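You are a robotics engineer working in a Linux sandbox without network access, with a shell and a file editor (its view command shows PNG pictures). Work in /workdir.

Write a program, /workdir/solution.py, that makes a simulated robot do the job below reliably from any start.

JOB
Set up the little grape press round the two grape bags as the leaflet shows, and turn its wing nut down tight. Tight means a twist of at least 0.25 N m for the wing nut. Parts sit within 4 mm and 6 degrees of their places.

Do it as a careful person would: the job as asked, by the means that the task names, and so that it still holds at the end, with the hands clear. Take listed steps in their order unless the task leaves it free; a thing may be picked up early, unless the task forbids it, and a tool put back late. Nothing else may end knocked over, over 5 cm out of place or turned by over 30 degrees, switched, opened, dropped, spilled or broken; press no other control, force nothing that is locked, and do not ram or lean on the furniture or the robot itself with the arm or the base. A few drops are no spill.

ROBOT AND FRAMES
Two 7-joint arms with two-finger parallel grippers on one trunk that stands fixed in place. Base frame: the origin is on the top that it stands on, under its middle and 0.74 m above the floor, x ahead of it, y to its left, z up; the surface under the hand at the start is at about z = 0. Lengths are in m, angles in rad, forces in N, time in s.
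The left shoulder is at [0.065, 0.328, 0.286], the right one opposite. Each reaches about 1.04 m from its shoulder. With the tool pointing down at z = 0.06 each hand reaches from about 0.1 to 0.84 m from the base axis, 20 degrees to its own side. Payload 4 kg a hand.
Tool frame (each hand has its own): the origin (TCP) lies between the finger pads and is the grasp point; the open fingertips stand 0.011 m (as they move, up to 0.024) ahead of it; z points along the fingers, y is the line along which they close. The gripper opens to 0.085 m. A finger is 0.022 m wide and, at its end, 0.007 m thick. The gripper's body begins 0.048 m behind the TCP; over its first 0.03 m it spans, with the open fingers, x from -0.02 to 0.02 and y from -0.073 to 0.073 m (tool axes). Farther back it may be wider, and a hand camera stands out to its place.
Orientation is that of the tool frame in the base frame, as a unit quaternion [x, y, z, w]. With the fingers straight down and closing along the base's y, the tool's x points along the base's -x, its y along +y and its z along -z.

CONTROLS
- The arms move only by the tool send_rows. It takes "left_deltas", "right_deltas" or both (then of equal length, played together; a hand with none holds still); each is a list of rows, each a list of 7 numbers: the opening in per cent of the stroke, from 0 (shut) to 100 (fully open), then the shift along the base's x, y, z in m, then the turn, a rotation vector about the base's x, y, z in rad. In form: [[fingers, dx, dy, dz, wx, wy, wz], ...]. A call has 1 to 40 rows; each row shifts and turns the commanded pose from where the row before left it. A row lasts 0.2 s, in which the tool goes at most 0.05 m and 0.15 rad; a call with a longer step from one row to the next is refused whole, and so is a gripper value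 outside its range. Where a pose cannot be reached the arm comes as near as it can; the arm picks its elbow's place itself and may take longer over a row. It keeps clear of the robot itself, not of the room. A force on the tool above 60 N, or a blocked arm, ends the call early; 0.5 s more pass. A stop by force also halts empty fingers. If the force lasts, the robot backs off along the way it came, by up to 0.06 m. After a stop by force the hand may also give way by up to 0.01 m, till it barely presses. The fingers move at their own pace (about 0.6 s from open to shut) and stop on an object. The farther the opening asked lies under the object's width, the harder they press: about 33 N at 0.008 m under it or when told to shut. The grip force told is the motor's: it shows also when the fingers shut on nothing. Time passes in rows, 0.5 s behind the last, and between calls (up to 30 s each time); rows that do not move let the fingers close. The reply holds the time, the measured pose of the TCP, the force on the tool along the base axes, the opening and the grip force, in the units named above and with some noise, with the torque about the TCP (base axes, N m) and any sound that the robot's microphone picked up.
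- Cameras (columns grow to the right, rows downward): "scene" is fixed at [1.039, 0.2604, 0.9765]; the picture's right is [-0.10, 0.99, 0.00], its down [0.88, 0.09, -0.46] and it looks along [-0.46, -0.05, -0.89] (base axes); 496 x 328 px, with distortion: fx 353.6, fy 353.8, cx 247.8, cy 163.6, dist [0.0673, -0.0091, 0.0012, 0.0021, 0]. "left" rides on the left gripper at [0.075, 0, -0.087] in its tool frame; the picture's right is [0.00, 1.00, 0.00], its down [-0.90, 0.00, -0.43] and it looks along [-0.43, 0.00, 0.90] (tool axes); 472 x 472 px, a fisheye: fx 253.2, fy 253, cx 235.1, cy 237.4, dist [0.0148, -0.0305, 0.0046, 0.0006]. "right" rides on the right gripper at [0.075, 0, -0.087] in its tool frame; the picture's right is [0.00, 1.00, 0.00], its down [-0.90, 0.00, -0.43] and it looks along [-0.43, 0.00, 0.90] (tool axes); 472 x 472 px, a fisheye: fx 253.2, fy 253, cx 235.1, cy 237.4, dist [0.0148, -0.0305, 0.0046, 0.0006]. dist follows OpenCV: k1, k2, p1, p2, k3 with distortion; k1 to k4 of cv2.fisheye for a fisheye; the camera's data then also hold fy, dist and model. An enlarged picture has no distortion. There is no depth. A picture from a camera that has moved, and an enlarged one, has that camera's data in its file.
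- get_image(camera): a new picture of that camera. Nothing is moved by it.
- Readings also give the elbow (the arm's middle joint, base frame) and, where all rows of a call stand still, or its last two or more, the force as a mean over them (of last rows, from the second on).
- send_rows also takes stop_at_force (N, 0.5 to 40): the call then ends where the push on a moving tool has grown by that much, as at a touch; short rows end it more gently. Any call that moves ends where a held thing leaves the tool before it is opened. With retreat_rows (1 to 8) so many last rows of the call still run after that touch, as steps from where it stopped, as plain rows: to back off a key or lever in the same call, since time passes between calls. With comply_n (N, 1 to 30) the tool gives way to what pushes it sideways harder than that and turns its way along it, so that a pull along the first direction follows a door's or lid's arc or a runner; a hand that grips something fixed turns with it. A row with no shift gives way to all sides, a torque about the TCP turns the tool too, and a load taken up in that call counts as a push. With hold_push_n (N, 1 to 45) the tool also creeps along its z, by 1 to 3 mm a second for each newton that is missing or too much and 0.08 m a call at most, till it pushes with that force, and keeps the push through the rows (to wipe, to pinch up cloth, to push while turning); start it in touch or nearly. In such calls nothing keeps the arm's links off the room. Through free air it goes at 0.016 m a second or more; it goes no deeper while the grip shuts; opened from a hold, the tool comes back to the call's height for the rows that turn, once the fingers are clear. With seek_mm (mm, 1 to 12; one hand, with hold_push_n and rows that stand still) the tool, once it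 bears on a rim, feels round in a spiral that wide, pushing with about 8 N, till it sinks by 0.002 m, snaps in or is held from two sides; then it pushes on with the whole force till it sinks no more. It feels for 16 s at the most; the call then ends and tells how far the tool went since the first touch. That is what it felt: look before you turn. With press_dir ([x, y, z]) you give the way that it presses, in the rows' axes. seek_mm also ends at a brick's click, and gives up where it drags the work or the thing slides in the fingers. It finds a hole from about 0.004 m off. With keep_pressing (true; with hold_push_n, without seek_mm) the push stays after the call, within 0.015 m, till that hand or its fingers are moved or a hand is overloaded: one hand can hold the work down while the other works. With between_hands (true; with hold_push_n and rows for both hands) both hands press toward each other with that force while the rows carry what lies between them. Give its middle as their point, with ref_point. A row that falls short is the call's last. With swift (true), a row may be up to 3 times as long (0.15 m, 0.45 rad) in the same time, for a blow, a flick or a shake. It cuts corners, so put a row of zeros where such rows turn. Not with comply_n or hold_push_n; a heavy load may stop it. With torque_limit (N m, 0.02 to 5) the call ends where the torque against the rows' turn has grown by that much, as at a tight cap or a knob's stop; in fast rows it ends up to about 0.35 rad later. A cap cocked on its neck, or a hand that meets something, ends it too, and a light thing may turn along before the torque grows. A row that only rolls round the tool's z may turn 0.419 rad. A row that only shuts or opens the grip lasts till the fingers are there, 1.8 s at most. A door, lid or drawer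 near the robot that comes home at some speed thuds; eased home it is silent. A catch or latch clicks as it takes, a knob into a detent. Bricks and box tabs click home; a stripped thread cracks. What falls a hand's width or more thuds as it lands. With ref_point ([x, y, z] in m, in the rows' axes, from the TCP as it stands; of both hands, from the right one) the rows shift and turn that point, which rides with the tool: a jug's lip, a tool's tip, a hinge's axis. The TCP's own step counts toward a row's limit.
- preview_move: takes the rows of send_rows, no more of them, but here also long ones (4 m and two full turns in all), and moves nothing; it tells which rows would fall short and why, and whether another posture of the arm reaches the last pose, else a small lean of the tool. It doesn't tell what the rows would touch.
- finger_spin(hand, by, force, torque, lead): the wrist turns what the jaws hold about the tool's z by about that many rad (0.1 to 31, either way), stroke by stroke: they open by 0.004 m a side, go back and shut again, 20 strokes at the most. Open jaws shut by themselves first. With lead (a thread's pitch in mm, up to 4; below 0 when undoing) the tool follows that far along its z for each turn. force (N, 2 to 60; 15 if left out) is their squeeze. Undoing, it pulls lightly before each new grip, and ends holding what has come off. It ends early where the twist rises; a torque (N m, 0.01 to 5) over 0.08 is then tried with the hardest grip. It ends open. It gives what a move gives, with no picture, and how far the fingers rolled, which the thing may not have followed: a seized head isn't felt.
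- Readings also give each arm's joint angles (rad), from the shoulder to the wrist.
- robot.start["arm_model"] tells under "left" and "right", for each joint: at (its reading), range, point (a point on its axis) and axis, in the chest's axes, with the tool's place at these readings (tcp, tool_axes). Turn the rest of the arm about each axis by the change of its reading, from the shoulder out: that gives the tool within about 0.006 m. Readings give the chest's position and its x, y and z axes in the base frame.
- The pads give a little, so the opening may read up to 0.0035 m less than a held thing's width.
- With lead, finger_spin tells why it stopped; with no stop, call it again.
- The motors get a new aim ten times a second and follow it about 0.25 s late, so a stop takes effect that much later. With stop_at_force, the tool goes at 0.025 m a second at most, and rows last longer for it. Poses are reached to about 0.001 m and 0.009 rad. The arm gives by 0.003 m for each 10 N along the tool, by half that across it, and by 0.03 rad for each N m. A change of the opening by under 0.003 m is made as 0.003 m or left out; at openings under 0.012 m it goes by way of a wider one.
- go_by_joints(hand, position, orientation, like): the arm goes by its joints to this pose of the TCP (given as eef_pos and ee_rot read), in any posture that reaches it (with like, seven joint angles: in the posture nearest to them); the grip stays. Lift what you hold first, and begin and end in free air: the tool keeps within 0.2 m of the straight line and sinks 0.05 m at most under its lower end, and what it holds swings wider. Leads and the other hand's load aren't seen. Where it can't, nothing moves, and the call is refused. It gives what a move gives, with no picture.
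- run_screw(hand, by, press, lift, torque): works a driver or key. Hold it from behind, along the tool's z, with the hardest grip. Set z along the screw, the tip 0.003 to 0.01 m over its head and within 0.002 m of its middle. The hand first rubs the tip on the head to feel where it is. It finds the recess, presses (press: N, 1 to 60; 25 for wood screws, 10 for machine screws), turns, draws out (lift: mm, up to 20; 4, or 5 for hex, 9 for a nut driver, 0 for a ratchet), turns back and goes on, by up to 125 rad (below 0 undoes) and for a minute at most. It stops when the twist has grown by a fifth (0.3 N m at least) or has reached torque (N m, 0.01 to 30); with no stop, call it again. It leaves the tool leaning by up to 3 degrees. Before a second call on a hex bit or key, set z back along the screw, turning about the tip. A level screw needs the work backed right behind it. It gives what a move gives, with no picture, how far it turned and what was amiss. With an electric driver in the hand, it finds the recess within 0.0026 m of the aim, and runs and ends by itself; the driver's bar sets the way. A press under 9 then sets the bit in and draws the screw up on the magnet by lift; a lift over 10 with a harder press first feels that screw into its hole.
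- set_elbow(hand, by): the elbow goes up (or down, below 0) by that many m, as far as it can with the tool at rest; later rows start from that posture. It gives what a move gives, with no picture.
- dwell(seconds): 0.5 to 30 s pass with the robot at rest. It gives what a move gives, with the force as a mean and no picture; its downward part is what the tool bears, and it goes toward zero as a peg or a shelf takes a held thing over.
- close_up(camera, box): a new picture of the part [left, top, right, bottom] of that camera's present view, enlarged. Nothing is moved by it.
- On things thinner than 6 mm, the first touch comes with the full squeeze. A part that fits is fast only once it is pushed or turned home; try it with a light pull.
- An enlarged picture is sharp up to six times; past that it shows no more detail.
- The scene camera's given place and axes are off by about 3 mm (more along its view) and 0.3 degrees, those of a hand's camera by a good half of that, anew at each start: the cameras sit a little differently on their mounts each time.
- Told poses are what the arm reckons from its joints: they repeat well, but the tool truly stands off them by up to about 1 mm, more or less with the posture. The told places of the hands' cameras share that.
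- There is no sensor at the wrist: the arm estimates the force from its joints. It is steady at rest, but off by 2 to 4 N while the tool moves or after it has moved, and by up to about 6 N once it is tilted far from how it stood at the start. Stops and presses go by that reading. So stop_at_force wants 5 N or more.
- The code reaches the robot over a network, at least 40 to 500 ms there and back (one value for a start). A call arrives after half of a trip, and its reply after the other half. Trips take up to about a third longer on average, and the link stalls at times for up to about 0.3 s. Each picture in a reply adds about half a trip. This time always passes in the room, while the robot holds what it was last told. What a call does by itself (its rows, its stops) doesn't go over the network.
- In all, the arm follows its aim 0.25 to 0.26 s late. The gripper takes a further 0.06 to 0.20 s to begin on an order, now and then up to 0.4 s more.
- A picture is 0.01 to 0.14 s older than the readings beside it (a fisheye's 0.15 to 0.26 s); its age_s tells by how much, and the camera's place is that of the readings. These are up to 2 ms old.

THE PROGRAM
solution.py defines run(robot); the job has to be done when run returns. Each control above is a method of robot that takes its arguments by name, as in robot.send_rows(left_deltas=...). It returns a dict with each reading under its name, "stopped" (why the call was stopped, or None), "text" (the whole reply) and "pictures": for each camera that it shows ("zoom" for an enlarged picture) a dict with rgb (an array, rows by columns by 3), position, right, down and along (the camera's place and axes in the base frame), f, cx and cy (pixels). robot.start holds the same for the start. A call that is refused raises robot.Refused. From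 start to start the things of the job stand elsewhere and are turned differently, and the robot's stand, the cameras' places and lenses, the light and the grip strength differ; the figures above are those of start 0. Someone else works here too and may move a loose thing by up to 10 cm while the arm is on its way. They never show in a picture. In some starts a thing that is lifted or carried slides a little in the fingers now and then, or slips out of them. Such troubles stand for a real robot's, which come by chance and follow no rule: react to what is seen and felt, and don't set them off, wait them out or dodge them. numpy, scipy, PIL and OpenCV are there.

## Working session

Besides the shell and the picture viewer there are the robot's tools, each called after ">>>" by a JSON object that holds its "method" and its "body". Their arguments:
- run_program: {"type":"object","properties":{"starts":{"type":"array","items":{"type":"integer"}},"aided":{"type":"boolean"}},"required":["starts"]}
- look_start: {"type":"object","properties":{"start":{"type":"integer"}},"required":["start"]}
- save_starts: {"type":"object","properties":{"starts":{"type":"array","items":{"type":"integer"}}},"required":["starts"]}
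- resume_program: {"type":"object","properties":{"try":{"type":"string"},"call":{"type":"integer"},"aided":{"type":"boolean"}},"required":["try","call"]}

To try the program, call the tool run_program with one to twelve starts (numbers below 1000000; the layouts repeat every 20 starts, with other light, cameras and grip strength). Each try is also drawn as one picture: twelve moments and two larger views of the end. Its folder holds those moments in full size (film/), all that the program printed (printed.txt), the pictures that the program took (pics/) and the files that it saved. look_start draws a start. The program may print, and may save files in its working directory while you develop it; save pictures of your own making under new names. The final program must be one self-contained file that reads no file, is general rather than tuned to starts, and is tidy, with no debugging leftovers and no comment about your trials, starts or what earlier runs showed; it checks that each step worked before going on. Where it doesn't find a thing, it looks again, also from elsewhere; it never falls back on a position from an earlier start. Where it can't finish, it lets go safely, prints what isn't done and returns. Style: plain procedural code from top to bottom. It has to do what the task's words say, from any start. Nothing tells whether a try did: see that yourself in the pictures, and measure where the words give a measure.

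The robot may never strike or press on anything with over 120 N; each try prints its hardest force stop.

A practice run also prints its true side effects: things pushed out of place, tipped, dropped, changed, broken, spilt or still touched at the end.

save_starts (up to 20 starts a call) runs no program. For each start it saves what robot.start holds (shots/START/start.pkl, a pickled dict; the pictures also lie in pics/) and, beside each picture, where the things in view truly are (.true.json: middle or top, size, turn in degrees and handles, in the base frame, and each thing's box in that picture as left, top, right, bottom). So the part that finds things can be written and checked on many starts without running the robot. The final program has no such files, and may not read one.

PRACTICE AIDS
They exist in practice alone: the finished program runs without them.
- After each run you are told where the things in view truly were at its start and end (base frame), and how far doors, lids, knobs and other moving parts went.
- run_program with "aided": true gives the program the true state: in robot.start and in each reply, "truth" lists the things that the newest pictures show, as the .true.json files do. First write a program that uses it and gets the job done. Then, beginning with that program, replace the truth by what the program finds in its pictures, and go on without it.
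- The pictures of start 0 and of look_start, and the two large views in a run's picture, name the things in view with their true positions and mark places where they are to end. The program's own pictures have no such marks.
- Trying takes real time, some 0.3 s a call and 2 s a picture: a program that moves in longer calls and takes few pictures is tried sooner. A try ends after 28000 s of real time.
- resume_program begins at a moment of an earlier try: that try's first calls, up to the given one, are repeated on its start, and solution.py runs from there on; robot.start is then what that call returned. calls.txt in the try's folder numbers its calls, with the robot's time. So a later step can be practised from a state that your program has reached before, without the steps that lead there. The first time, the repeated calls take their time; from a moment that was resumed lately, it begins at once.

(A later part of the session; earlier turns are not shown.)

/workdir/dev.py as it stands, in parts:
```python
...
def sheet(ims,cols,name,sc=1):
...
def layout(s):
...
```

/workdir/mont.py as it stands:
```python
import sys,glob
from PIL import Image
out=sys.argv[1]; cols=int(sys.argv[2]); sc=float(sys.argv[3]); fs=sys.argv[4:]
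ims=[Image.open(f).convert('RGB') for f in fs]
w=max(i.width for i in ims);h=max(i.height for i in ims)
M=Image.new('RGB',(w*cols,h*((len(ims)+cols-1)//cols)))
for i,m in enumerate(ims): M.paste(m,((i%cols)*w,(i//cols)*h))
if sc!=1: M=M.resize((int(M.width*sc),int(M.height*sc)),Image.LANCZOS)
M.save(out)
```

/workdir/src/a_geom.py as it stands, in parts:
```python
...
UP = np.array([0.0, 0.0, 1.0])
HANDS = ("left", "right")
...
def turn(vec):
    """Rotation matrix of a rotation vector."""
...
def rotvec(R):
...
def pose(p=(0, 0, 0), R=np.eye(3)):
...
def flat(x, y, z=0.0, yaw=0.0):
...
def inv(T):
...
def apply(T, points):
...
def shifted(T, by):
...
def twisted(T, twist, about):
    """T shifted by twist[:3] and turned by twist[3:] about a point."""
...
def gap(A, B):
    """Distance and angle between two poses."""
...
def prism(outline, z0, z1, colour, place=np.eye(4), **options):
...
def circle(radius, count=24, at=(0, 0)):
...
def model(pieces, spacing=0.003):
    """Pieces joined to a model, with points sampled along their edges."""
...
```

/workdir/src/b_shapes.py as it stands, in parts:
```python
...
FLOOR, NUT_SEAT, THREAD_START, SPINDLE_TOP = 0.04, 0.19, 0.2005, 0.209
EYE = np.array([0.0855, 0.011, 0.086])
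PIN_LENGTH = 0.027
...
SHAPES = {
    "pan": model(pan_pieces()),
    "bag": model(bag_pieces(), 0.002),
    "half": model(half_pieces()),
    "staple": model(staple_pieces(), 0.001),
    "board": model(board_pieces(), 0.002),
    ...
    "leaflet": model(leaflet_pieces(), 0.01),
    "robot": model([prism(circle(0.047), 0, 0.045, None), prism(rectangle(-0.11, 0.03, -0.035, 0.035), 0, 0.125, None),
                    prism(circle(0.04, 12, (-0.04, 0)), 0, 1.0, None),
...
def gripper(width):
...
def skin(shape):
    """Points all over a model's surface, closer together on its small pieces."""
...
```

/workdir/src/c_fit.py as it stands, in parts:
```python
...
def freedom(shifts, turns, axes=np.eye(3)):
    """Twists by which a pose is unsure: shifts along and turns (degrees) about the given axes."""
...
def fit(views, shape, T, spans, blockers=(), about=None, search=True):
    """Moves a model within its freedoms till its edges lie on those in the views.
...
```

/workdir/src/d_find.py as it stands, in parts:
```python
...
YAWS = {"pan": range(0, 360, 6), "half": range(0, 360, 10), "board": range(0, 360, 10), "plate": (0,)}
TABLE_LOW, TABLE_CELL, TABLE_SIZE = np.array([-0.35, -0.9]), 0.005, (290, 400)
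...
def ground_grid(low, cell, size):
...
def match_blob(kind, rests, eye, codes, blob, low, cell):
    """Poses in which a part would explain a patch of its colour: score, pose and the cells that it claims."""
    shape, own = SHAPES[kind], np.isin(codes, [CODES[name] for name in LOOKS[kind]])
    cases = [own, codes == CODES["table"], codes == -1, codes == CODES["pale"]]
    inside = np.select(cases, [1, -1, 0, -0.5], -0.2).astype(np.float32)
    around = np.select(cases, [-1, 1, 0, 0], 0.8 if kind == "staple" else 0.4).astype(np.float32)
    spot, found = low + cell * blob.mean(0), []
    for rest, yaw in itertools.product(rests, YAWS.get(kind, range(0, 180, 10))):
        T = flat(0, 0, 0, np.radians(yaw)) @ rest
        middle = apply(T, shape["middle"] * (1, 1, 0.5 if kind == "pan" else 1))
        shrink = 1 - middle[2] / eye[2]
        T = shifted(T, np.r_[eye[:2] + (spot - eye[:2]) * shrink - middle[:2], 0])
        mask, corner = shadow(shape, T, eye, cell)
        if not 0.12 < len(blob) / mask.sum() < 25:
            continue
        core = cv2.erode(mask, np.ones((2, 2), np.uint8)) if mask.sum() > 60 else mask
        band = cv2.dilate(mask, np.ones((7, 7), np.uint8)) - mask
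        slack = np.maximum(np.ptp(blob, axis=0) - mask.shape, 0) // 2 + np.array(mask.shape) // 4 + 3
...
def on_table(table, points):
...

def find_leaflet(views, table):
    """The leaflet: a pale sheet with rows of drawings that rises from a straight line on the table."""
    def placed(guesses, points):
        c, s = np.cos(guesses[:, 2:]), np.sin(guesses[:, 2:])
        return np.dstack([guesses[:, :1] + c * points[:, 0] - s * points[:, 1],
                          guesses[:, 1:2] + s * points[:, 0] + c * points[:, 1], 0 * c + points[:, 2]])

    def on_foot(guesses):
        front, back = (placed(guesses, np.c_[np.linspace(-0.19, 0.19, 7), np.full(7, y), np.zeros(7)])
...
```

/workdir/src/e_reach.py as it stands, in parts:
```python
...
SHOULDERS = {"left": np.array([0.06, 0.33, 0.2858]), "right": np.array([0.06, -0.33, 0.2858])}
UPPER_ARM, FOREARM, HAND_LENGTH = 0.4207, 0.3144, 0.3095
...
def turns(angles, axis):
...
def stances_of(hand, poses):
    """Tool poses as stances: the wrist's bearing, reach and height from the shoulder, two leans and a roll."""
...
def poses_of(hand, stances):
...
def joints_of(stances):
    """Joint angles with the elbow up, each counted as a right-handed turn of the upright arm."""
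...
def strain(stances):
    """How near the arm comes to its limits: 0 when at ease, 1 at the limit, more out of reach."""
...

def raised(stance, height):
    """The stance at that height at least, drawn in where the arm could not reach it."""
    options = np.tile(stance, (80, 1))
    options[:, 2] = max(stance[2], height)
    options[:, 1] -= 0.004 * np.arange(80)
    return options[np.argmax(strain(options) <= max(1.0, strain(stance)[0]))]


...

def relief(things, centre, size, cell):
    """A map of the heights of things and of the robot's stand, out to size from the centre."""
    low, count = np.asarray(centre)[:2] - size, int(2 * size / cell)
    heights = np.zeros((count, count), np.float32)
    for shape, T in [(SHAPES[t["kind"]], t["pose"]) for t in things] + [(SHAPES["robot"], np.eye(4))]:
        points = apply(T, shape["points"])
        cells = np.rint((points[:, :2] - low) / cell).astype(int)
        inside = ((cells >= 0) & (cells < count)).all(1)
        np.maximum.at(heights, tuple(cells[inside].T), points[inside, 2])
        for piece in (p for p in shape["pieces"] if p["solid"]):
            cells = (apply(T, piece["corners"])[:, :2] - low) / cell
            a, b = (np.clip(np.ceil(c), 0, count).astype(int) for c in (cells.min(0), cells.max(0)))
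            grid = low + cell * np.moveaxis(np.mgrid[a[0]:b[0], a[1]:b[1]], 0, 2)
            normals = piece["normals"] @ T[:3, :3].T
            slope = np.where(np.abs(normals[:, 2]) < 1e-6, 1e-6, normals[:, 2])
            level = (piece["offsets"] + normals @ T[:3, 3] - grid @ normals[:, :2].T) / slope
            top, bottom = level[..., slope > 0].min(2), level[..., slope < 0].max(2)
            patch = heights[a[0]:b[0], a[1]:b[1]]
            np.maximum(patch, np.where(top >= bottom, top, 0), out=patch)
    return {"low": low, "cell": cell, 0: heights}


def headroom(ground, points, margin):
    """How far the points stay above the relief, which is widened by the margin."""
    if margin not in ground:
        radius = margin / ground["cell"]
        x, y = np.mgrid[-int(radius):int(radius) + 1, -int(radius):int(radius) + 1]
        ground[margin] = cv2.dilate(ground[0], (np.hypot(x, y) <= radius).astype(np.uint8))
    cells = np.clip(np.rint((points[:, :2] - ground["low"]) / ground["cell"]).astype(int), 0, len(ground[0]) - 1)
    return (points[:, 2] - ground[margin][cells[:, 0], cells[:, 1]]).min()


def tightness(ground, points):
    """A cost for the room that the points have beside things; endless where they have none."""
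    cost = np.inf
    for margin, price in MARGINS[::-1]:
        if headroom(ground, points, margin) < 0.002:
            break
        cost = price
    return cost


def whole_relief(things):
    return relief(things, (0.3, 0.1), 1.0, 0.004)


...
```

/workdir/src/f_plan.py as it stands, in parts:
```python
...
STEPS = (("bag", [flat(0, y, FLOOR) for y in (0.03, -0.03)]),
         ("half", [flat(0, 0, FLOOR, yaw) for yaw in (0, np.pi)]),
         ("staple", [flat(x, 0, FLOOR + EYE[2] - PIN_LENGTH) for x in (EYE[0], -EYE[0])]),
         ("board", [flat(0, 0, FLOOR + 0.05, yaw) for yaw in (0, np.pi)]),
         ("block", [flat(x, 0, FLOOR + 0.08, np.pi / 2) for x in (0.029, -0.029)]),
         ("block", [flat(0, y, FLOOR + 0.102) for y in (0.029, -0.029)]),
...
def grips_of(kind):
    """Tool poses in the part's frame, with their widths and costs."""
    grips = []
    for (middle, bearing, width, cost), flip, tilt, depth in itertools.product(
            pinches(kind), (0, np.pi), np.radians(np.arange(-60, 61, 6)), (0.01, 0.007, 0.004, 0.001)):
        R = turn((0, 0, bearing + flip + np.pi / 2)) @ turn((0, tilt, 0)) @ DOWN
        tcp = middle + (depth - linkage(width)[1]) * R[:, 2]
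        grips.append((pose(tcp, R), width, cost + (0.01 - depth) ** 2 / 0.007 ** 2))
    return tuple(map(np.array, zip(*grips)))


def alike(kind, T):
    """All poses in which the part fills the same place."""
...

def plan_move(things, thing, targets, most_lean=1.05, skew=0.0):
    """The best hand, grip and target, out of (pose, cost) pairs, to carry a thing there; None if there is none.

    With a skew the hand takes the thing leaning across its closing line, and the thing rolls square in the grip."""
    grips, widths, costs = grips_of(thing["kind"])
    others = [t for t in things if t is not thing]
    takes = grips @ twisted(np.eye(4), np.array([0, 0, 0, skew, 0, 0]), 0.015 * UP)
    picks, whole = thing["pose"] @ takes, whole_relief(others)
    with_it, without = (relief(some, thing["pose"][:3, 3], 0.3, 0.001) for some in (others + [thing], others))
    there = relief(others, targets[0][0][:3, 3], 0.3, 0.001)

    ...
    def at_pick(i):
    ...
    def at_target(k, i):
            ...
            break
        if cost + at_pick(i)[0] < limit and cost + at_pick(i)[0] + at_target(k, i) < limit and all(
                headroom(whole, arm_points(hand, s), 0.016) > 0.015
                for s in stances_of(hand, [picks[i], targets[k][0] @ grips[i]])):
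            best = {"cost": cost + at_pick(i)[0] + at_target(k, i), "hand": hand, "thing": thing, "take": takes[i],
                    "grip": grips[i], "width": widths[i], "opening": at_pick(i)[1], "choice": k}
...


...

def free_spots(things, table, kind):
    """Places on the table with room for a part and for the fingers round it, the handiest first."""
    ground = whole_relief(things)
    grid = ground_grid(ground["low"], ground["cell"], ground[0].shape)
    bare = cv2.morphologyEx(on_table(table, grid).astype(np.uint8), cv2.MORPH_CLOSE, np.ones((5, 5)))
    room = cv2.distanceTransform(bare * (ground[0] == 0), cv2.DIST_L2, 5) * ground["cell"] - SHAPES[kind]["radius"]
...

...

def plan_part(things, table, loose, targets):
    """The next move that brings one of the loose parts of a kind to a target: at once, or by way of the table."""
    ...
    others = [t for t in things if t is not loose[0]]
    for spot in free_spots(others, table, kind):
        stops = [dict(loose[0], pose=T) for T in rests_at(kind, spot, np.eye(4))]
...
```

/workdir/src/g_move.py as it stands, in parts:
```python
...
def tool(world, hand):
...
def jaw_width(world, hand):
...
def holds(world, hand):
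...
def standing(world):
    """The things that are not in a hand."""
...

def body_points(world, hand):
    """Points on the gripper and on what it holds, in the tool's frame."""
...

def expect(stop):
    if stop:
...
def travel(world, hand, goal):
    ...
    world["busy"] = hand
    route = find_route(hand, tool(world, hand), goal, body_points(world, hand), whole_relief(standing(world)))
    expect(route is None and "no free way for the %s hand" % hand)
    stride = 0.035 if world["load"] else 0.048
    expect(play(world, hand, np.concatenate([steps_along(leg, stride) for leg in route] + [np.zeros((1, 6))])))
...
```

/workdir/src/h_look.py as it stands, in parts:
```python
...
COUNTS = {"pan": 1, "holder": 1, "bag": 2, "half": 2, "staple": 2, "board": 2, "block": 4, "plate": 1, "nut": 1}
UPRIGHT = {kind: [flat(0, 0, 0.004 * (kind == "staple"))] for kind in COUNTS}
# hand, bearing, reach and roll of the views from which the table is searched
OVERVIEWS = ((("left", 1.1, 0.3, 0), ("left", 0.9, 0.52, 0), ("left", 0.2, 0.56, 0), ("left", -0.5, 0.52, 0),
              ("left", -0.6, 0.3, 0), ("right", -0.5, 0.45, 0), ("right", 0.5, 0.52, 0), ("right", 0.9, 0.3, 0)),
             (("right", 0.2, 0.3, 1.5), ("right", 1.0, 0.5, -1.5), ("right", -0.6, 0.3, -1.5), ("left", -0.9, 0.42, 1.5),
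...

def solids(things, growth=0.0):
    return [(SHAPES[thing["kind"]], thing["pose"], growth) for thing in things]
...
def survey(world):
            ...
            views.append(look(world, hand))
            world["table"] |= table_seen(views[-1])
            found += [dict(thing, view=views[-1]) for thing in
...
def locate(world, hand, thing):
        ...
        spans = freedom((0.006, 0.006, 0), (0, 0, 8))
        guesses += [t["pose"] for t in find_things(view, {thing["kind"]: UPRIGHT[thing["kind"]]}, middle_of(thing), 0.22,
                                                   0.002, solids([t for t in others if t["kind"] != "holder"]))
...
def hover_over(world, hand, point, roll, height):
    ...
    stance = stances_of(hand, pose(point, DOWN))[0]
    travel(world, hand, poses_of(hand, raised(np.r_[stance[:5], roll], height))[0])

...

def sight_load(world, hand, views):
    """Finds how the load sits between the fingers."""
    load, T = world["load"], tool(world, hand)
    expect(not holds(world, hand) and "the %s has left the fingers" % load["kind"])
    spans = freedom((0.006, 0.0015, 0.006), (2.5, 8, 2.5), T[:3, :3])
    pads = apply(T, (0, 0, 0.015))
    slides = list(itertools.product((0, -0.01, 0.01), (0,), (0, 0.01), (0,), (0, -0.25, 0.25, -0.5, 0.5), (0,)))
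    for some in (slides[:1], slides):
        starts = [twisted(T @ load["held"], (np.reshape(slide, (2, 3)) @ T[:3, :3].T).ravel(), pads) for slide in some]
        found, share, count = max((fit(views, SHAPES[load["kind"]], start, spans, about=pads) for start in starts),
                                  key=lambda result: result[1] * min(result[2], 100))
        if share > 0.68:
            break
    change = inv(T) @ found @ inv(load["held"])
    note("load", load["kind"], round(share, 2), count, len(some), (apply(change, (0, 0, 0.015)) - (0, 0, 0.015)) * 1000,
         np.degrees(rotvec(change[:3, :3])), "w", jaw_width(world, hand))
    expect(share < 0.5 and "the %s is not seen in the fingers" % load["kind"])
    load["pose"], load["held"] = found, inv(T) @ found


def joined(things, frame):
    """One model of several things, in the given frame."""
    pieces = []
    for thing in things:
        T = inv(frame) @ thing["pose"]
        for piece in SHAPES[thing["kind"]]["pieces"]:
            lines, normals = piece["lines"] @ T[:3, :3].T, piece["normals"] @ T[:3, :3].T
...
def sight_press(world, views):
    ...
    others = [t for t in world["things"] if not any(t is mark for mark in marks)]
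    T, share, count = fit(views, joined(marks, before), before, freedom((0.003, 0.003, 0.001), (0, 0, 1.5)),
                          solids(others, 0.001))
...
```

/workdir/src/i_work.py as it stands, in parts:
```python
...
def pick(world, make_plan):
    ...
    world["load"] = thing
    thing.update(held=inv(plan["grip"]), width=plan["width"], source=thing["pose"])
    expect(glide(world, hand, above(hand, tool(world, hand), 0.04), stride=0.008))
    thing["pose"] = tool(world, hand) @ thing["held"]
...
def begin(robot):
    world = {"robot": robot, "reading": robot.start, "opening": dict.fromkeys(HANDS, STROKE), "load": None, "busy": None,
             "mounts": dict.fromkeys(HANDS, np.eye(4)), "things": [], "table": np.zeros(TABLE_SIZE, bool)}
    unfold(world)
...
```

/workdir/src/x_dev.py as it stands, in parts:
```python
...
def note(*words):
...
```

```bash
cd /workdir; python - <<'E'
p='/workdir/src/b_shapes.py';s=open(p).read()
s=s.replace('EYE = np.array([0.0855, 0.011, 0.086])','EYE = np.array([0.0852, 0.011, 0.086])')
s=s.replace('''    "robot": model(''','''    "arm": model([prism(circle(0.06), 0, 0.78, None)], 1.0),
    "robot": model(''')
open(p,'w').write(s)

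p='/workdir/src/e_reach.py';s=open(p).read()
i=s.index('def raised');j=s.index('def relief')
s=s[:i]+'''def raised(stances, heights):
    """The stances at those heights at least, drawn in where the arm could not reach them."""
    stances = np.atleast_2d(stances)
    options = np.repeat(stances[:, None], 60, 1)
    options[..., 2] = np.maximum(stances[:, 2], heights)[:, None]
    options[..., 1] -= 0.005 * np.arange(60)
    easy = strain(options.reshape(-1, 6)).reshape(-1, 60) <= np.maximum(1.0, strain(stances))[:, None]
    return options[np.arange(len(stances)), easy.argmax(1)]


def above(hand, T, by):
    stance = stances_of(hand, T)
    return poses_of(hand, raised(stance, stance[:, 2] + by))[0]


def arm_points(hand, stances):
    """For each stance, points on the underside of the upper arm and the forearm."""
    bearing, shoulder = joints_of(stances)[:, :2].T
    elbow = UPPER_ARM * np.c_[np.sin(shoulder), np.cos(shoulder)]
    line = np.concatenate([np.linspace(0.4 * elbow, elbow, 18, axis=1), np.linspace(elbow, stances[:, 1:3], 22, axis=1)], 1)
    points = np.concatenate([np.insert(line - (0, 0.05), 1, y, 2) for y in (-0.045, 0, 0.045)], 1)
    return points @ turns(bearing, UP).transpose(0, 2, 1) + SHOULDERS[hand]


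'''+s[j:]
i=s.index('def headroom');j=s.index('def tightness')
s=s[:i]+'''def heights_under(ground, points, margin):
    """The heights under the points of the relief, which is widened by the margin."""
    if margin not in ground:
        radius = margin / ground["cell"]
        x, y = np.mgrid[-int(radius):int(radius) + 1, -int(radius):int(radius) + 1]
        ground[margin] = cv2.dilate(ground[0], (np.hypot(x, y) <= radius).astype(np.uint8))
    cells = np.clip(np.rint((points[..., :2] - ground["low"]) / ground["cell"]).astype(int), 0, len(ground[0]) - 1)
    return ground[margin][cells[..., 0], cells[..., 1]]


def headroom(ground, points, margin):
    return (points[..., 2] - heights_under(ground, points, margin)).min(-1)


'''+s[j:]
i=s.index('def whole_relief')
s=s[:i]+'''def whole_relief(things, hand):
    """The relief that a hand has to clear, with the other arm standing up at its shoulder."""
    other = {"kind": "arm", "pose": flat(*SHOULDERS[HANDS[hand == "left"]][:2])}
    return relief([*things, other], (0.3, 0.1), 1.0, 0.004)


def riding(poses, points):
    return points @ poses[:, :3, :3].transpose(0, 2, 1) + poses[:, None, :3, 3]


def over_the_relief(hand, way, heights, body, ground):
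    """The stances of a way, lifted on ramps till the body and the arm clear everything; None if they cannot."""
    tcp = poses_of(hand, way)[:, :3, 3]
    along = np.r_[0, np.cumsum(np.linalg.norm(np.diff(np.c_[tcp[:, :2], 0.05 * way[:, 5]], axis=0), axis=1))]
    for _ in range(8):
        heights = (heights - 2.5 * np.abs(along[:, None] - along)).max(1)
        stances = raised(way, heights)
        points = np.concatenate([riding(poses_of(hand, stances), body), arm_points(hand, stances)], 1)
        lack = np.maximum(0.02 - headroom(ground, points, 0.016), 0)
        if lack.max() < 0.005:
            return stances if strain(stances).max() <= max(1.15, *strain(way[[0, -1]])) else None
        heights = stances[:, 2] + lack
        if heights.max() > 0.55:
            break
    return None


def carrying_risk(poses, load, ground, table):
    """A cost for a way: its length, weighted by how far and onto what the load would fall."""
    points = riding(poses, load)
    risk = (1 + 12 * points[..., 2].min(1) + 5 * (heights_under(ground, points, 0.016) > 0).any(1)
            + 40 * (~on_table(table, points)).mean(1))
    return risk[1:] @ np.linalg.norm(np.diff(points.mean(1), axis=0), axis=1)


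def find_route(hand, start, goal, fingers, load, ground, table):
    """A way from pose to pose in three legs: up, across and down. A load is carried low and over bare table."""
    a, b = stances_of(hand, [start, goal])
    metric = np.array([(a[1] + b[1]) / 2 + 0.05, 1, 0, 0.3, 0.3, 0.1])
    share = np.linspace(0, 1, int(np.abs(b - a) @ metric / 0.01) + 3)[:, None]
    run = ((b - a) * metric)[:2]
    sideways = np.r_[run[1] / metric[0], -run[0], 0, 0, 0, 0] / (np.linalg.norm(run) + 0.1)
    routes = []
    for floor in np.arange(min(a[2], b[2]), 0.5, 0.06):
        for bulge in (0, 0.06, -0.06, 0.12, -0.12, 0.18, -0.18, 0.25, -0.25):
            way = a + share * (b - a) + bulge * np.sin(np.pi * share) * sideways
            if len(load):
                way[1:-1, 2] = min(a[2], b[2])
            way = over_the_relief(hand, way, np.maximum(way[:, 2], floor), np.r_[fingers, load], ground)
            if way is not None:
                up, down = (raised(np.tile(s, (8, 1)), np.linspace(s[2], top[2], 8)) for s, top in ((a, way[0]), (b, way[-1])))
                routes.append([poses_of(hand, leg) for leg in (up, way, down[::-1])])
                if not len(load):
                    return routes[0]
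        if routes:
            return min(routes, key=lambda route: carrying_risk(route[1], load, ground, table))
    return None
'''
open(p,'w').write(s)

p='/workdir/src/f_plan.py';s=open(p).read()
s=s.replace('picks, whole = thing["pose"] @ takes, whole_relief(others)','picks, whole = thing["pose"] @ takes, {hand: whole_relief(others, hand) for hand in HANDS}')
s=s.replace('''        if cost + at_pick(i)[0] < limit and cost + at_pick(i)[0] + at_target(k, i) < limit and all(
                headroom(whole, arm_points(hand, s), 0.016) > 0.015
                for s in stances_of(hand, [picks[i], targets[k][0] @ grips[i]])):
''','''        if cost + at_pick(i)[0] < limit and cost + at_pick(i)[0] + at_target(k, i) < limit and arm_has_room(
                hand, np.array([picks[i], targets[k][0] @ grips[i]]), whole[hand]):
''')
s=s.replace('''def plan_move(''','''def arm_has_room(hand, poses, ground):
    wrist = skin(gripper(0))
    points = np.concatenate([riding(poses, wrist[wrist[:, 2] < -0.17]), arm_points(hand, stances_of(hand, poses))], 1)
    return headroom(ground, points, 0.024).min() > 0.015


def plan_move(''')
s=s.replace('np.radians(np.arange(-60, 61, 6))','np.radians(np.arange(-150, 151, 6))')
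s=s.replace('''    ground = whole_relief(things)
''','''    ground = whole_relief(things, "left")
''')
s=s.replace('def free_spots(things, table, kind):','def free_spots(things, bare, kind):').replace('''    bare = cv2.morphologyEx(on_table(table, grid)''','''    bare = cv2.morphologyEx(on_table(bare, grid)''')
s=s.replace('def plan_part(things, table, loose','def plan_part(things, bare, loose').replace('free_spots(others, table, kind)','free_spots(others, bare, kind)')
open(p,'w').write(s)

p='/workdir/src/d_find.py';s=open(p).read()
s=s.replace('''def find_leaflet''','''def table_top(bare):
    """The whole of the table, from the cells that were seen bare."""
    _, labels, stats, _ = cv2.connectedComponentsWithStats(cv2.morphologyEx(np.uint8(bare), cv2.MORPH_OPEN, np.ones((5, 5))))
    cells = np.argwhere((labels > 0) & (stats[labels, cv2.CC_STAT_AREA] > 500))[:, ::-1]
    top = np.zeros(TABLE_SIZE, np.uint8)
    if len(cells):
        cv2.fillPoly(top, [cv2.convexHull(np.int32(cells))], 1)
    return cv2.erode(top, np.ones((7, 7), np.uint8)) > 0


def find_leaflet''')
s=s.replace('''    for rest, yaw in itertools.product(rests, YAWS.get(kind, range(0, 180, 10))):
        T = flat(0, 0, 0, np.radians(yaw)) @ rest
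''','''    for T in (flat(0, 0, 0, np.radians(yaw)) @ rest for rest in rests
              for yaw in (YAWS.get(kind, range(0, 180, 10)) if rest[2, 2] > 0.99 else range(0, 360, 10))):
''')
open(p,'w').write(s)

p='/workdir/src/g_move.py';s=open(p).read()
i=s.index('def body_points');j=s.index('def expect')
s=s[:i]+s[j:]
s=s.replace('''    route = find_route(hand, tool(world, hand), goal, body_points(world, hand), whole_relief(standing(world)))
''','''    fingers, load = skin(gripper(max(jaw_width(world, hand), world["opening"][hand])))[::3], np.zeros((0, 3))
    if world["load"]:
        load = apply(world["load"]["held"], skin(SHAPES[world["load"]["kind"]])[::3])
    route = find_route(hand, tool(world, hand), goal, fingers, load, whole_relief(standing(world), hand),
                       table_top(world["bare"]))
''').replace('stride = 0.035 if','stride = 0.03 if')
open(p,'w').write(s)

p='/workdir/src/h_look.py';s=open(p).read()
s=s.replace('world["table"]','world["bare"]')
s=s.replace('''UPRIGHT = {kind: [flat(0, 0, 0.004 * (kind == "staple"))] for kind in COUNTS}
''','''UPRIGHT = {kind: [flat(0, 0, 0.004 * (kind == "staple"))] for kind in COUNTS}
# the turns by which a part that has fallen may have come to lie
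TOPPLED = {"staple": [(0, 1.525, 0)], "bag": [(np.pi / 2, 0, 0)], "half": [(np.pi / 2, 0, 0), (-np.pi / 2, 0, 0)]}
''')
s=s.replace('''def solids(''','''def rests_of(thing):
    """The poses in which a loose thing may rest on the table, but for their place and bearing."""
    lying = [pose(R=turn(vec)) for vec in TOPPLED.get(thing["kind"], ()) if thing.get("fallen")]
    return UPRIGHT[thing["kind"]] + [shifted(T, -apply(T, SHAPES[thing["kind"]]["corners"])[:, 2].min() * UP) for T in lying]


def solids(''')
s=s.replace('{thing["kind"]: UPRIGHT[thing["kind"]]}','{thing["kind"]: rests_of(thing)}')
s=s.replace('poses_of(hand, raised(np.r_[stance[:5], roll], height))[0]','poses_of(hand, raised(np.r_[stance[:5], roll], height))[0]')
s=s.replace('''    change = inv(T) @ found @ inv(load["held"])
''','''    change = inv(T) @ found @ inv(load["held"])
    if share >= 0.5 and np.linalg.norm(apply(change, 0.015 * UP) - 0.015 * UP) < 0.003:
        # One picture tells depth poorly, so short of a real slide the load stays as deep as it was taken.
        start = shifted(found, pads - apply(T @ change, 0.015 * UP))
        found = fit(views, SHAPES[load["kind"]], start, spans * (0.15, 1, 0.1, 1, 0.4, 1), about=pads, search=False)[0]
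        note("  free", (apply(change, (0, 0, 0.015)) - (0, 0, 0.015)) * 1000, np.degrees(rotvec(change[:3, :3])))
        change = inv(T) @ found @ inv(load["held"])
''')
s=s.replace('freedom((0.003, 0.003, 0.001), (0, 0, 1.5))','freedom((0.003, 0.003, 0), (0, 0, 1.5))')
open(p,'w').write(s)

p='/workdir/src/i_work.py';s=open(p).read()
s=s.replace('world["table"]','world["bare"]').replace('"table": np.zeros','"bare": np.zeros')
s=s.replace('''    thing.update(held=inv(plan["grip"]), width=plan["width"], source=thing["pose"])
''','''    held = inv(plan["grip"]) @ plan["take"] @ inv(tool(world, hand)) @ thing["pose"]
    held = inv(plan["grip"]) @ plan["take"] @ inv(tool(world, hand)) @ thing["pose"]
    thing.update(held=held, width=plan["width"], source=thing["pose"])
''').replace('''    held = inv(plan["grip"]) @ plan["take"] @ inv(tool(world, hand)) @ thing["pose"]
    held =''','    held =')
open(p,'w').write(s)
E
grep -n "raised(" src/*.py | grep -v "^src/x_\|def raised"
```

```text
src/e_reach.py:75:    return poses_of(hand, raised(stance, stance[:, 2] + by))[0]
src/e_reach.py:149:        stances = raised(way, heights)
src/e_reach.py:183:                up, down = (raised(np.tile(s, (8, 1)), np.linspace(s[2], top[2], 8)) for s, top in ((a, way[0]), (b, way[-1])))
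src/h_look.py:175:    travel(world, hand, poses_of(hand, raised(np.r_[stance[:5], roll], height))[0])
```

```bash
cd /workdir; python - <<'E'
p='/workdir/src/h_look.py';s=open(p).read()
i=s.index('def sight_load');j=s.index('def joined')
s=s[:i]+'''def sight_load(world, hand, views):
    """Finds how the load sits between the fingers."""
    load, T = world["load"], tool(world, hand)
    expect(not holds(world, hand) and "the %s has left the fingers" % load["kind"])
    shape, before, pads = SHAPES[load["kind"]], T @ load["held"], apply(T, 0.015 * UP)
    spans = freedom((0.006, 0.0015, 0.006), (2.5, 8, 2.5), T[:3, :3])
    slides = list(itertools.product((0, -0.01, 0.01), (0,), (0, 0.01), (0,), (0, -0.25, 0.25, -0.5, 0.5), (0,)))
    for some in (slides[:1], slides):
        starts = [twisted(before, (np.reshape(slide, (2, 3)) @ T[:3, :3].T).ravel(), pads) for slide in some]
        found, share, count = max((fit(views, shape, start, spans, about=pads) for start in starts),
                                  key=lambda result: result[1] * min(result[2], 100))
        if share > 0.75:
            break
    # One picture tells depth poorly, so a load that has not slid is kept as far from the camera as it was.
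    sight = T[:3, :3] @ turn((0, -0.63, 0))
    across, _, depth = (apply(found @ inv(before), pads) - pads) @ sight
    if abs(across) < 0.0012 and abs(depth) < 0.0035:
        found = fit(views, shape, shifted(found, -depth * sight[:, 2]),
                    freedom((0.0015, 0.0015, 0.0004), (2.5, 3, 2.5), sight), about=pads, search=False)[0]
    change = inv(T) @ found @ inv(load["held"])
    note("load", load["kind"], round(share, 2), count, len(some), np.array([across, depth]) * 1000, (apply(change, (0, 0, 0.015)) - (0, 0, 0.015)) * 1000, np.degrees(rotvec(change[:3, :3])), "w", jaw_width(world, hand))
    expect(share < 0.5 and "the %s is not seen in the fingers" % load["kind"])
    load["pose"], load["held"] = found, inv(T) @ found


'''+s[j:]
s=s.replace('(0, 1.525, 0)','(0, np.pi / 2, 0)')
open(p,'w').write(s)
E
cat > t_plan.py <<'E'
from dev import *
load('a_geom','b_shapes','c_fit','d_find','e_reach','f_plan'); globals().update(G)
np.set_printoptions(precision=2,suppress=True,linewidth=160)
HOVER = {"bag": 0.03, "half": 0.03, "staple": 0.04, "board": 0.062, "block": 0.034, "plate": 0.062, "nut": 0.024}
PARKED = {"left": np.array([1.3, 0.32, 0.42, 0, 0, 0]), "right": np.array([-1.3, 0.32, 0.42, 0, 0, 0])}
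def fake_table(th):
    m=np.zeros(TABLE_SIZE,np.uint8);pts=np.array([(t['pose'][:2,3]-TABLE_LOW)/TABLE_CELL for t in th])[:,::-1].astype(np.int32)
    cv2.fillPoly(m,[cv2.convexHull(pts)],1);return cv2.dilate(m,np.ones((25,25),np.uint8))>0
if __name__=='__main__':
  ims=[]
  for s in map(int,sys.argv[1:]):
    th=layout(s);pan=[t for t in th if t['kind']=='pan'][0]['pose'];t0=time.time();out=[];table=fake_table(th);tr=0
    g0=whole_relief(th,'left');im=np.dstack([np.clip(g0[0]*1500,0,255)]*2+[on_table(table,ground_grid(g0['low'],g0['cell'],g0[0].shape))*90]).astype(np.uint8);im=cv2.resize(im,None,fx=2,fy=2)
    for kind,places in STEPS:
        places=list(places)
        while places:
            drops=(0,.005,.01,.015) if kind=='board' else (0,)
            tg=[(shifted(T,d*UP),200*d,n) for n,P in enumerate(places) for T in alike(kind,pan@P) for d in drops]
            loose=[t for t in th if t['kind']==kind and not t.get('placed')]
            p=plan_part(th,table,loose,[x[:2] for x in tg])
            if not p:
                out.append(f'{kind}:NONE{loose[0]["pose"][:2,3]}'); t=loose[0];t['pose']=pan@places.pop(0);t['placed']=1;continue
            t=p['thing'];h=p['hand'];g=p['grip'];t1=time.time()
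            goal=p['stop'] if 'stop' in p else tg[p['choice']][0]
            r0=find_route(h,poses_of(h,PARKED[h])[0],above(h,t['pose']@p['take'],.09),skin(gripper(p['opening']))[::3],np.zeros((0,3)),whole_relief(th,h),table)
            ld=apply(inv(g),skin(SHAPES[kind])[::3])
            r=find_route(h,above(h,t['pose']@p['take'],.04),shifted(goal,HOVER[kind]*UP)@g,skin(gripper(p['width']))[::3],ld,whole_relief([u for u in th if u is not t],h),table)
            tr+=time.time()-t1
            if r:
                P=riding(r[1],ld)
                for q,z in zip(P.mean(1),P[...,2].min(1)): cv2.circle(im,tuple(int(c) for c in (2*(q[:2]-g0['low'])/g0['cell'])[::-1]),2,(int(min(255,z*1500)),int(max(0,255-z*1500)),0),-1)
            out.append('%s:%s%.1f%s%s%s'%(kind[:3],h[0],p['cost'],'' if r0 else ' NOAPPROACH','' if r else ' NOROUTE',' RELAY%.2f'%gap(p['take'],g)[1] if 'stop' in p else ''))
            if 'stop' in p: t['pose']=p['stop'];continue
            t['pose']=pan@places.pop(tg[p['choice']][2]);t['placed']=1
    print(s,'%.0fs/%.0fs'%(time.time()-t0,tr),*out,flush=True)
    Image.fromarray(im[250:850,180:800]).save(f'v/route{s}.png')
E
(python t_plan.py 0 1 2 3 4 5 6 7 8 9 & python t_plan.py 10 11 12 13 14 15 16 17 18 19; wait); python mont.py v/a.png 3 1 v/route0.png v/route8.png v/route10.png
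```

```text
0 24s/3s bag:r1.8 bag:l2.6 hal:l1.0 hal:l1.0 sta:l0.8 sta:l0.8 boa:l4.3 boa:l4.3 blo:l4.3 blo:l4.3 blo:l1.5 blo:l2.4 pla:r0.2 nut:l0.0
1 27s/3s bag:l1.8 bag:l2.6 hal:l1.0 hal:l1.0 sta:l0.8 sta:l0.8 boa:l4.3 boa:l4.3 blo:l3.7 blo:l4.3 blo:l1.5 blo:l1.5 pla:l0.2 nut:l0.0
10 60s/5s bag:l2.3 bag:l2.6 hal:l1.0 hal:l1.0 sta:l0.8 sta:r0.8 boa:l4.3 boa:l9.4 RELAY0.17 boa:l4.3 blo:l4.3 blo:l4.3 blo:l1.5 blo:l1.5 pla:l3.1 NOAPPROACH NOROUTE nut:l0.0
2 21s/3s bag:r1.8 bag:l3.4 hal:l1.0 hal:r1.8 NOROUTE sta:l0.8 sta:l1.3 boa:l4.3 boa:l5.4 blo:l3.7 blo:r3.7 blo:l1.5 blo:l2.0 pla:l0.2 nut:l0.0
3 25s/3s bag:r1.6 bag:l2.6 hal:l1.0 hal:l1.2 sta:l0.8 sta:r0.8 boa:l4.3 boa:l4.3 blo:l4.4 blo:l4.4 blo:l1.5 blo:l2.4 pla:l0.2 nut:l0.0
11 38s/3s bag:l1.6 bag:l2.6 hal:l1.0 hal:r1.0 sta:l0.8 sta:l0.8 boa:l4.3 boa:l4.3 blo:l4.4 blo:l4.4 blo:l1.5 blo:l8.2 RELAY0.17 blo:r1.5 pla:l1.1 nut:l0.0
12 25s/3s bag:r1.8 bag:l3.4 hal:l1.0 hal:l1.6 sta:l0.8 sta:l0.8 boa:l4.3 boa:l4.9 blo:l3.7 blo:l3.7 blo:l1.5 blo:l1.6 pla:l0.2 nut:l0.0
4 30s/3s bag:l1.7 bag:l2.6 hal:l1.0 hal:l1.0 sta:l0.8 sta:l0.8 boa:l4.3 boa:l4.3 blo:l3.7 blo:l4.3 blo:l1.5 blo:l1.7 pla:l0.9 nut:l0.6
13 29s/3s bag:r1.8 bag:l2.6 hal:l1.0 hal:r1.0 sta:l0.8 sta:l0.8 boa:l4.3 boa:l4.3 blo:l3.7 blo:l3.7 blo:l1.5 blo:l1.5 pla:l0.2 nut:l0.0
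5 29s/5s bag:l1.6 bag:l2.4 hal:l1.0 hal:l1.0 sta:l0.8 sta:l0.8 boa:r4.3 boa:l4.3 blo:l4.3 blo:l4.7 blo:r1.9 blo:r7.3 pla:r1.6 NOAPPROACH NOROUTE nut:l0.0
14 29s/3s bag:l1.6 bag:l3.1 hal:r1.0 hal:l1.0 sta:l0.8 sta:r0.8 boa:l4.3 boa:l4.4 blo:l4.3 blo:l4.4 blo:l1.5 blo:l3.7 pla:l0.8 nut:l0.0
6 30s/3s bag:r1.8 bag:l3.1 hal:l1.0 hal:l1.0 sta:l0.8 sta:l1.4 boa:l4.3 boa:l4.3 blo:l4.4 blo:l4.4 blo:l1.5 blo:l1.5 pla:l0.2 nut:l0.0
15 26s/3s bag:l1.8 bag:r2.6 hal:l1.0 hal:l1.4 sta:l0.8 sta:l0.8 boa:l4.3 boa:l4.8 blo:l3.7 blo:r3.7 blo:l1.5 blo:l1.5 pla:l0.2 nut:l0.0
7 22s/3s bag:r1.8 bag:r3.7 hal:r1.0 hal:r3.6 sta:l0.9 sta:l2.3 boa:r4.3 boa:l9.3 blo:r4.4 blo:l4.5 blo:l1.8 blo:l2.8 pla:l0.9 nut:l0.1
16 29s/3s bag:l1.6 bag:r2.6 hal:l1.0 hal:l1.0 sta:l0.8 sta:l0.8 boa:r4.3 boa:l4.3 blo:r3.7 blo:l3.7 blo:r1.5 blo:r1.5 pla:r0.4 nut:l0.0
8 43s/5s bag:r2.3 bag:l2.6 hal:l1.0 hal:l1.1 sta:r0.8 sta:r0.8 boa:l4.3 boa:l4.3 blo:l4.3 blo:l4.3 blo:l1.5 blo:l9.7 RELAY0.30 blo:l1.5 pla:r1.5 NOAPPROACH NOROUTE nut:l0.0
17 27s/3s bag:l1.8 bag:l2.6 hal:l1.0 hal:r1.0 sta:l0.8 sta:l0.8 boa:l4.3 boa:l4.3 blo:r4.4 blo:l4.4 blo:l1.5 blo:l1.5 pla:l0.2 nut:l0.0
9 29s/3s bag:r1.8 bag:l2.6 hal:r1.0 hal:l1.0 sta:l0.8 sta:l0.8 boa:l4.3 boa:l4.3 blo:l4.3 blo:l4.3 blo:l1.5 blo:l1.5 pla:l0.2 nut:l0.0
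18 31s/3s bag:l1.8 bag:l2.6 hal:r1.0 hal:l1.0 sta:l0.8 sta:l0.8 boa:l4.3 boa:l4.3 blo:l4.3 blo:l4.3 blo:l1.5 blo:l1.5 pla:l0.9 nut:l0.0
19 28s/3s bag:l1.8 bag:r2.6 hal:l1.0 hal:l1.0 sta:l0.8 sta:l0.8 boa:l4.3 boa:l4.5 blo:l4.3 blo:l4.3 blo:l1.5 blo:l1.5 pla:l0.7 nut:l0.4
```

```bash
cd /workdir; grep 'plan plate' runs/017_start8/printed.txt runs/017_start10/printed.txt | cut -c1-160; cat > t_pocket.py <<'E'
from t_plan import *
ims=[]
for s,kind in ((5,'plate'),(8,'plate'),(10,'plate'),(2,'half')):
    th=layout(s);pan=[t for t in th if t['kind']=='pan'][0]['pose'];table=fake_table(th)
    t=min([t for t in th if t['kind']==kind],key=lambda t:t['pose'][0,3])
    if kind=='plate': th=[u for u in th if u['kind'] in('pan','leaflet','nut','holder','plate')]
    places=dict(STEPS)[kind];tg=[(T,0) for P in places for T in alike(kind,pan@P)]
    p=plan_move(th,t,tg);h=p['hand'];P=t['pose']@p['take']
    print(s,t['pose'][:2,3],h,p['cost'],stances_of(h,P),stances_of(h,tg[p['choice']][0]@p['grip']),strain(stances_of(h,[P,above(h,P,.09)])))
    g=whole_relief(th,h);im=np.dstack([np.clip(g[0]*500,0,255)]*2+[on_table(table,ground_grid(g['low'],g['cell'],g[0].shape))*90]).astype(np.uint8);im=cv2.resize(im,None,fx=3,fy=3,interpolation=0)
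    for q in np.r_[apply(P,skin(gripper(p['opening']))[::3]),arm_points(h,stances_of(h,P))[0]]: cv2.circle(im,tuple(int(c) for c in (3*(q[:2]-g['low'])/g['cell'])[::-1]),1,(255,0,0),-1)
    ims.append(im[330:900,300:1000])
sheet(ims,2,'a.png')
E
python t_pocket.py
```

```text
runs/017_start8/printed.txt:[308] plan plate left 1.1 [-0.037, -0.137, 0.0] 0.056 [-1.56, 0.466, 0.043, -0.314, 0.002, 1.563] False
runs/017_start10/printed.txt:[284] plan plate left 2.4 [-0.049, -0.234, 0.0] 0.056 [-1.531, 0.53, 0.033, -0.409, -0.092, 1.792] False
runs/017_start10/printed.txt:[305] plan plate left 2.4 [-0.049, -0.235, 0.0] 0.056 [-1.531, 0.531, 0.033, -0.409, -0.092, 1.793] False
runs/017_start10/printed.txt:[327] plan plate left 2.4 [-0.049, -0.235, 0.0] 0.056 [-1.531, 0.531, 0.033, -0.409, -0.092, 1.792] False
5 [-0.07 -0.18] right 1.5787404416498596 [[ 2.27  0.3   0.04  0.02  0.31 -0.07]] [[ 1.1   0.57  0.21 -0.31 -0.    1.57]] [0.39 0.38]
8 [-0.04 -0.14] right 1.5254124060932561 [[ 2.23  0.3   0.04 -0.13  0.28  0.44]] [[ 1.14  0.65  0.21 -0.29  0.12  1.18]] [0.36 0.33]
10 [-0.05 -0.24] left 3.1431738737468953 [[-1.5   0.48  0.02 -0.47 -0.23  2.02]] [[-0.87  0.55  0.18  0.36  0.38 -0.75]] [0.36 0.16]
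2 [0.07 0.07] left 1.0395576454287758 [[-1.4   0.37  0.12  0.09  0.3  -0.3 ]] [[-0.44  0.33  0.16  0.29  0.13 -1.16]] [0. 0.]
```

View /workdir/v/a.png

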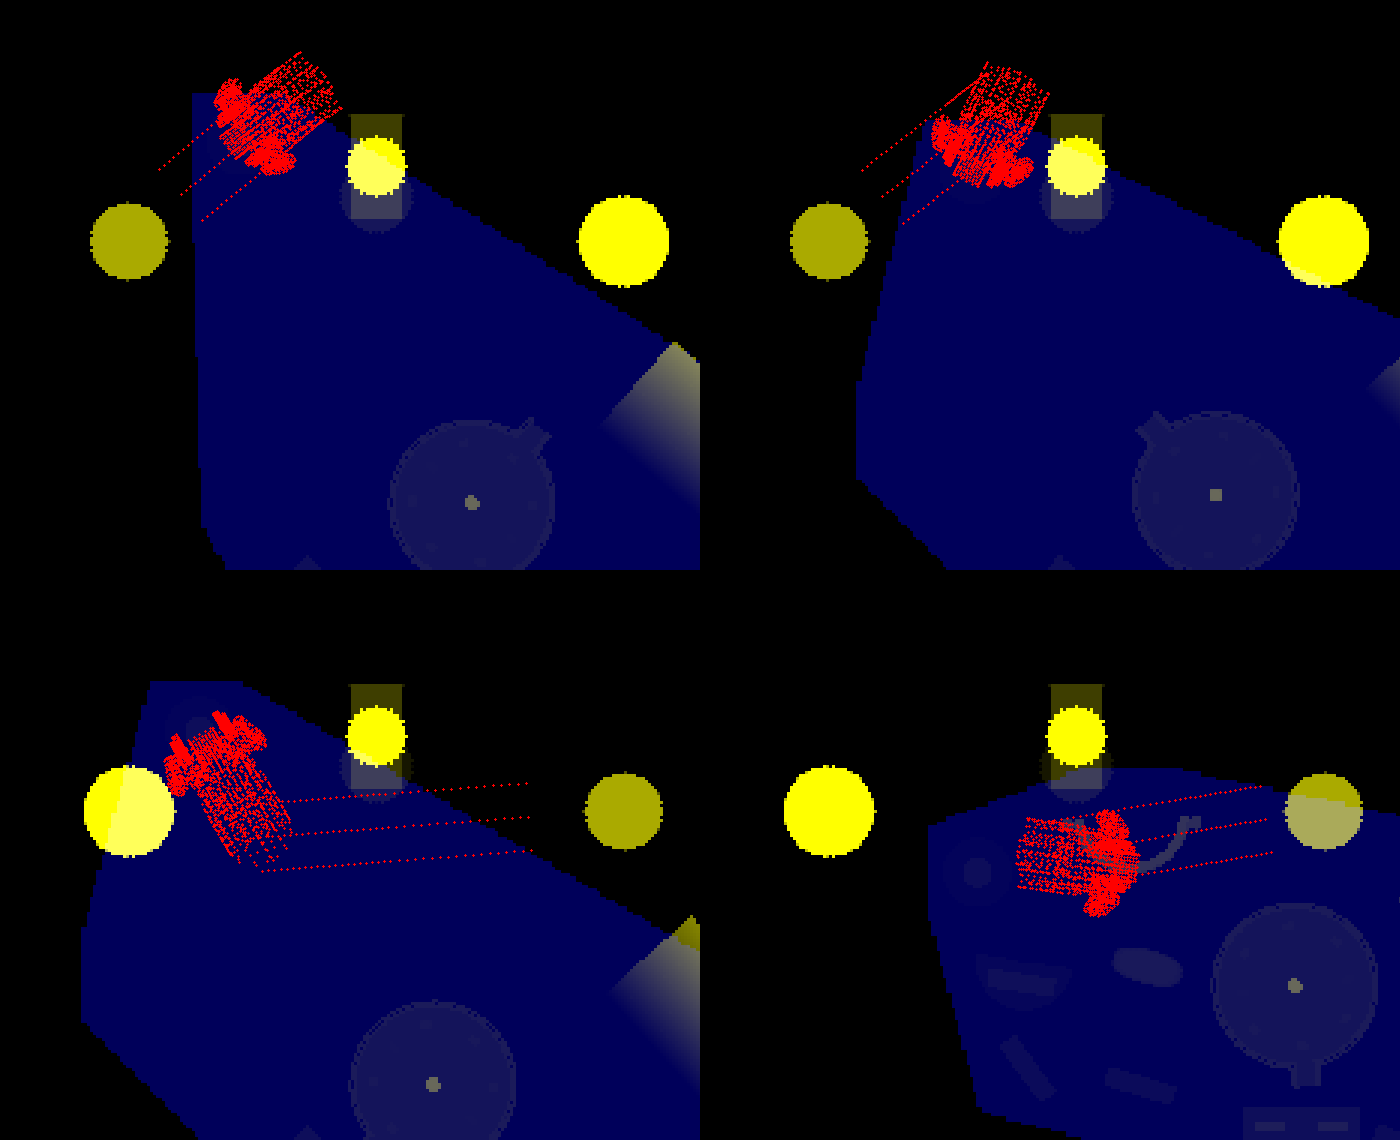

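```bash
cd /workdir; ls; wc -l src/*.py; cat build.py
```

```text
build.py
dev.py
model_fit.pkl
mont.py
pics
runs
shots
showview.py
solution.py
src
start0
t_col.py
t_err.py
t_find.py
t_grip.py
t_grip2.py
t_lay.py
t_leaf.py
t_model.py
t_plan.py
t_pocket.py
t_pole.py
t_reach.py
t_staple.py
v
  154 src/a_geom.py
  157 src/b_shapes.py
  164 src/c_fit.py
  162 src/d_find.py
  189 src/e_reach.py
  146 src/f_plan.py
  111 src/g_move.py
  235 src/h_look.py
  257 src/i_work.py
   59 src/x_basic.py
   52 src/x_dev.py
   24 src/x_explore.py
   44 src/x_nut.py
   42 src/x_param.py
   33 src/x_probe.py
   31 src/x_run.py
   17 src/x_survey.py
 1877 total
import sys,base64,zlib
args=sys.argv[1:]
ck=[a for a in args if a.endswith('.pkl')]
args=[a for a in args if not a.endswith('.pkl')]
import glob,os
main=sorted(os.path.basename(p)[:-3] for p in glob.glob('/workdir/src/[a-w]_*.py'))
parts=main+args
text=''.join(open(f'/workdir/src/{n}.py').read() for n in parts)
if ck:
    text+='\nCKPT=(%d,%r)\n'%(int(ck[0][-8:-4]),base64.b64encode(zlib.compress(open(ck[0],'rb').read())))
open('/workdir/solution.py','w').write(text)
```

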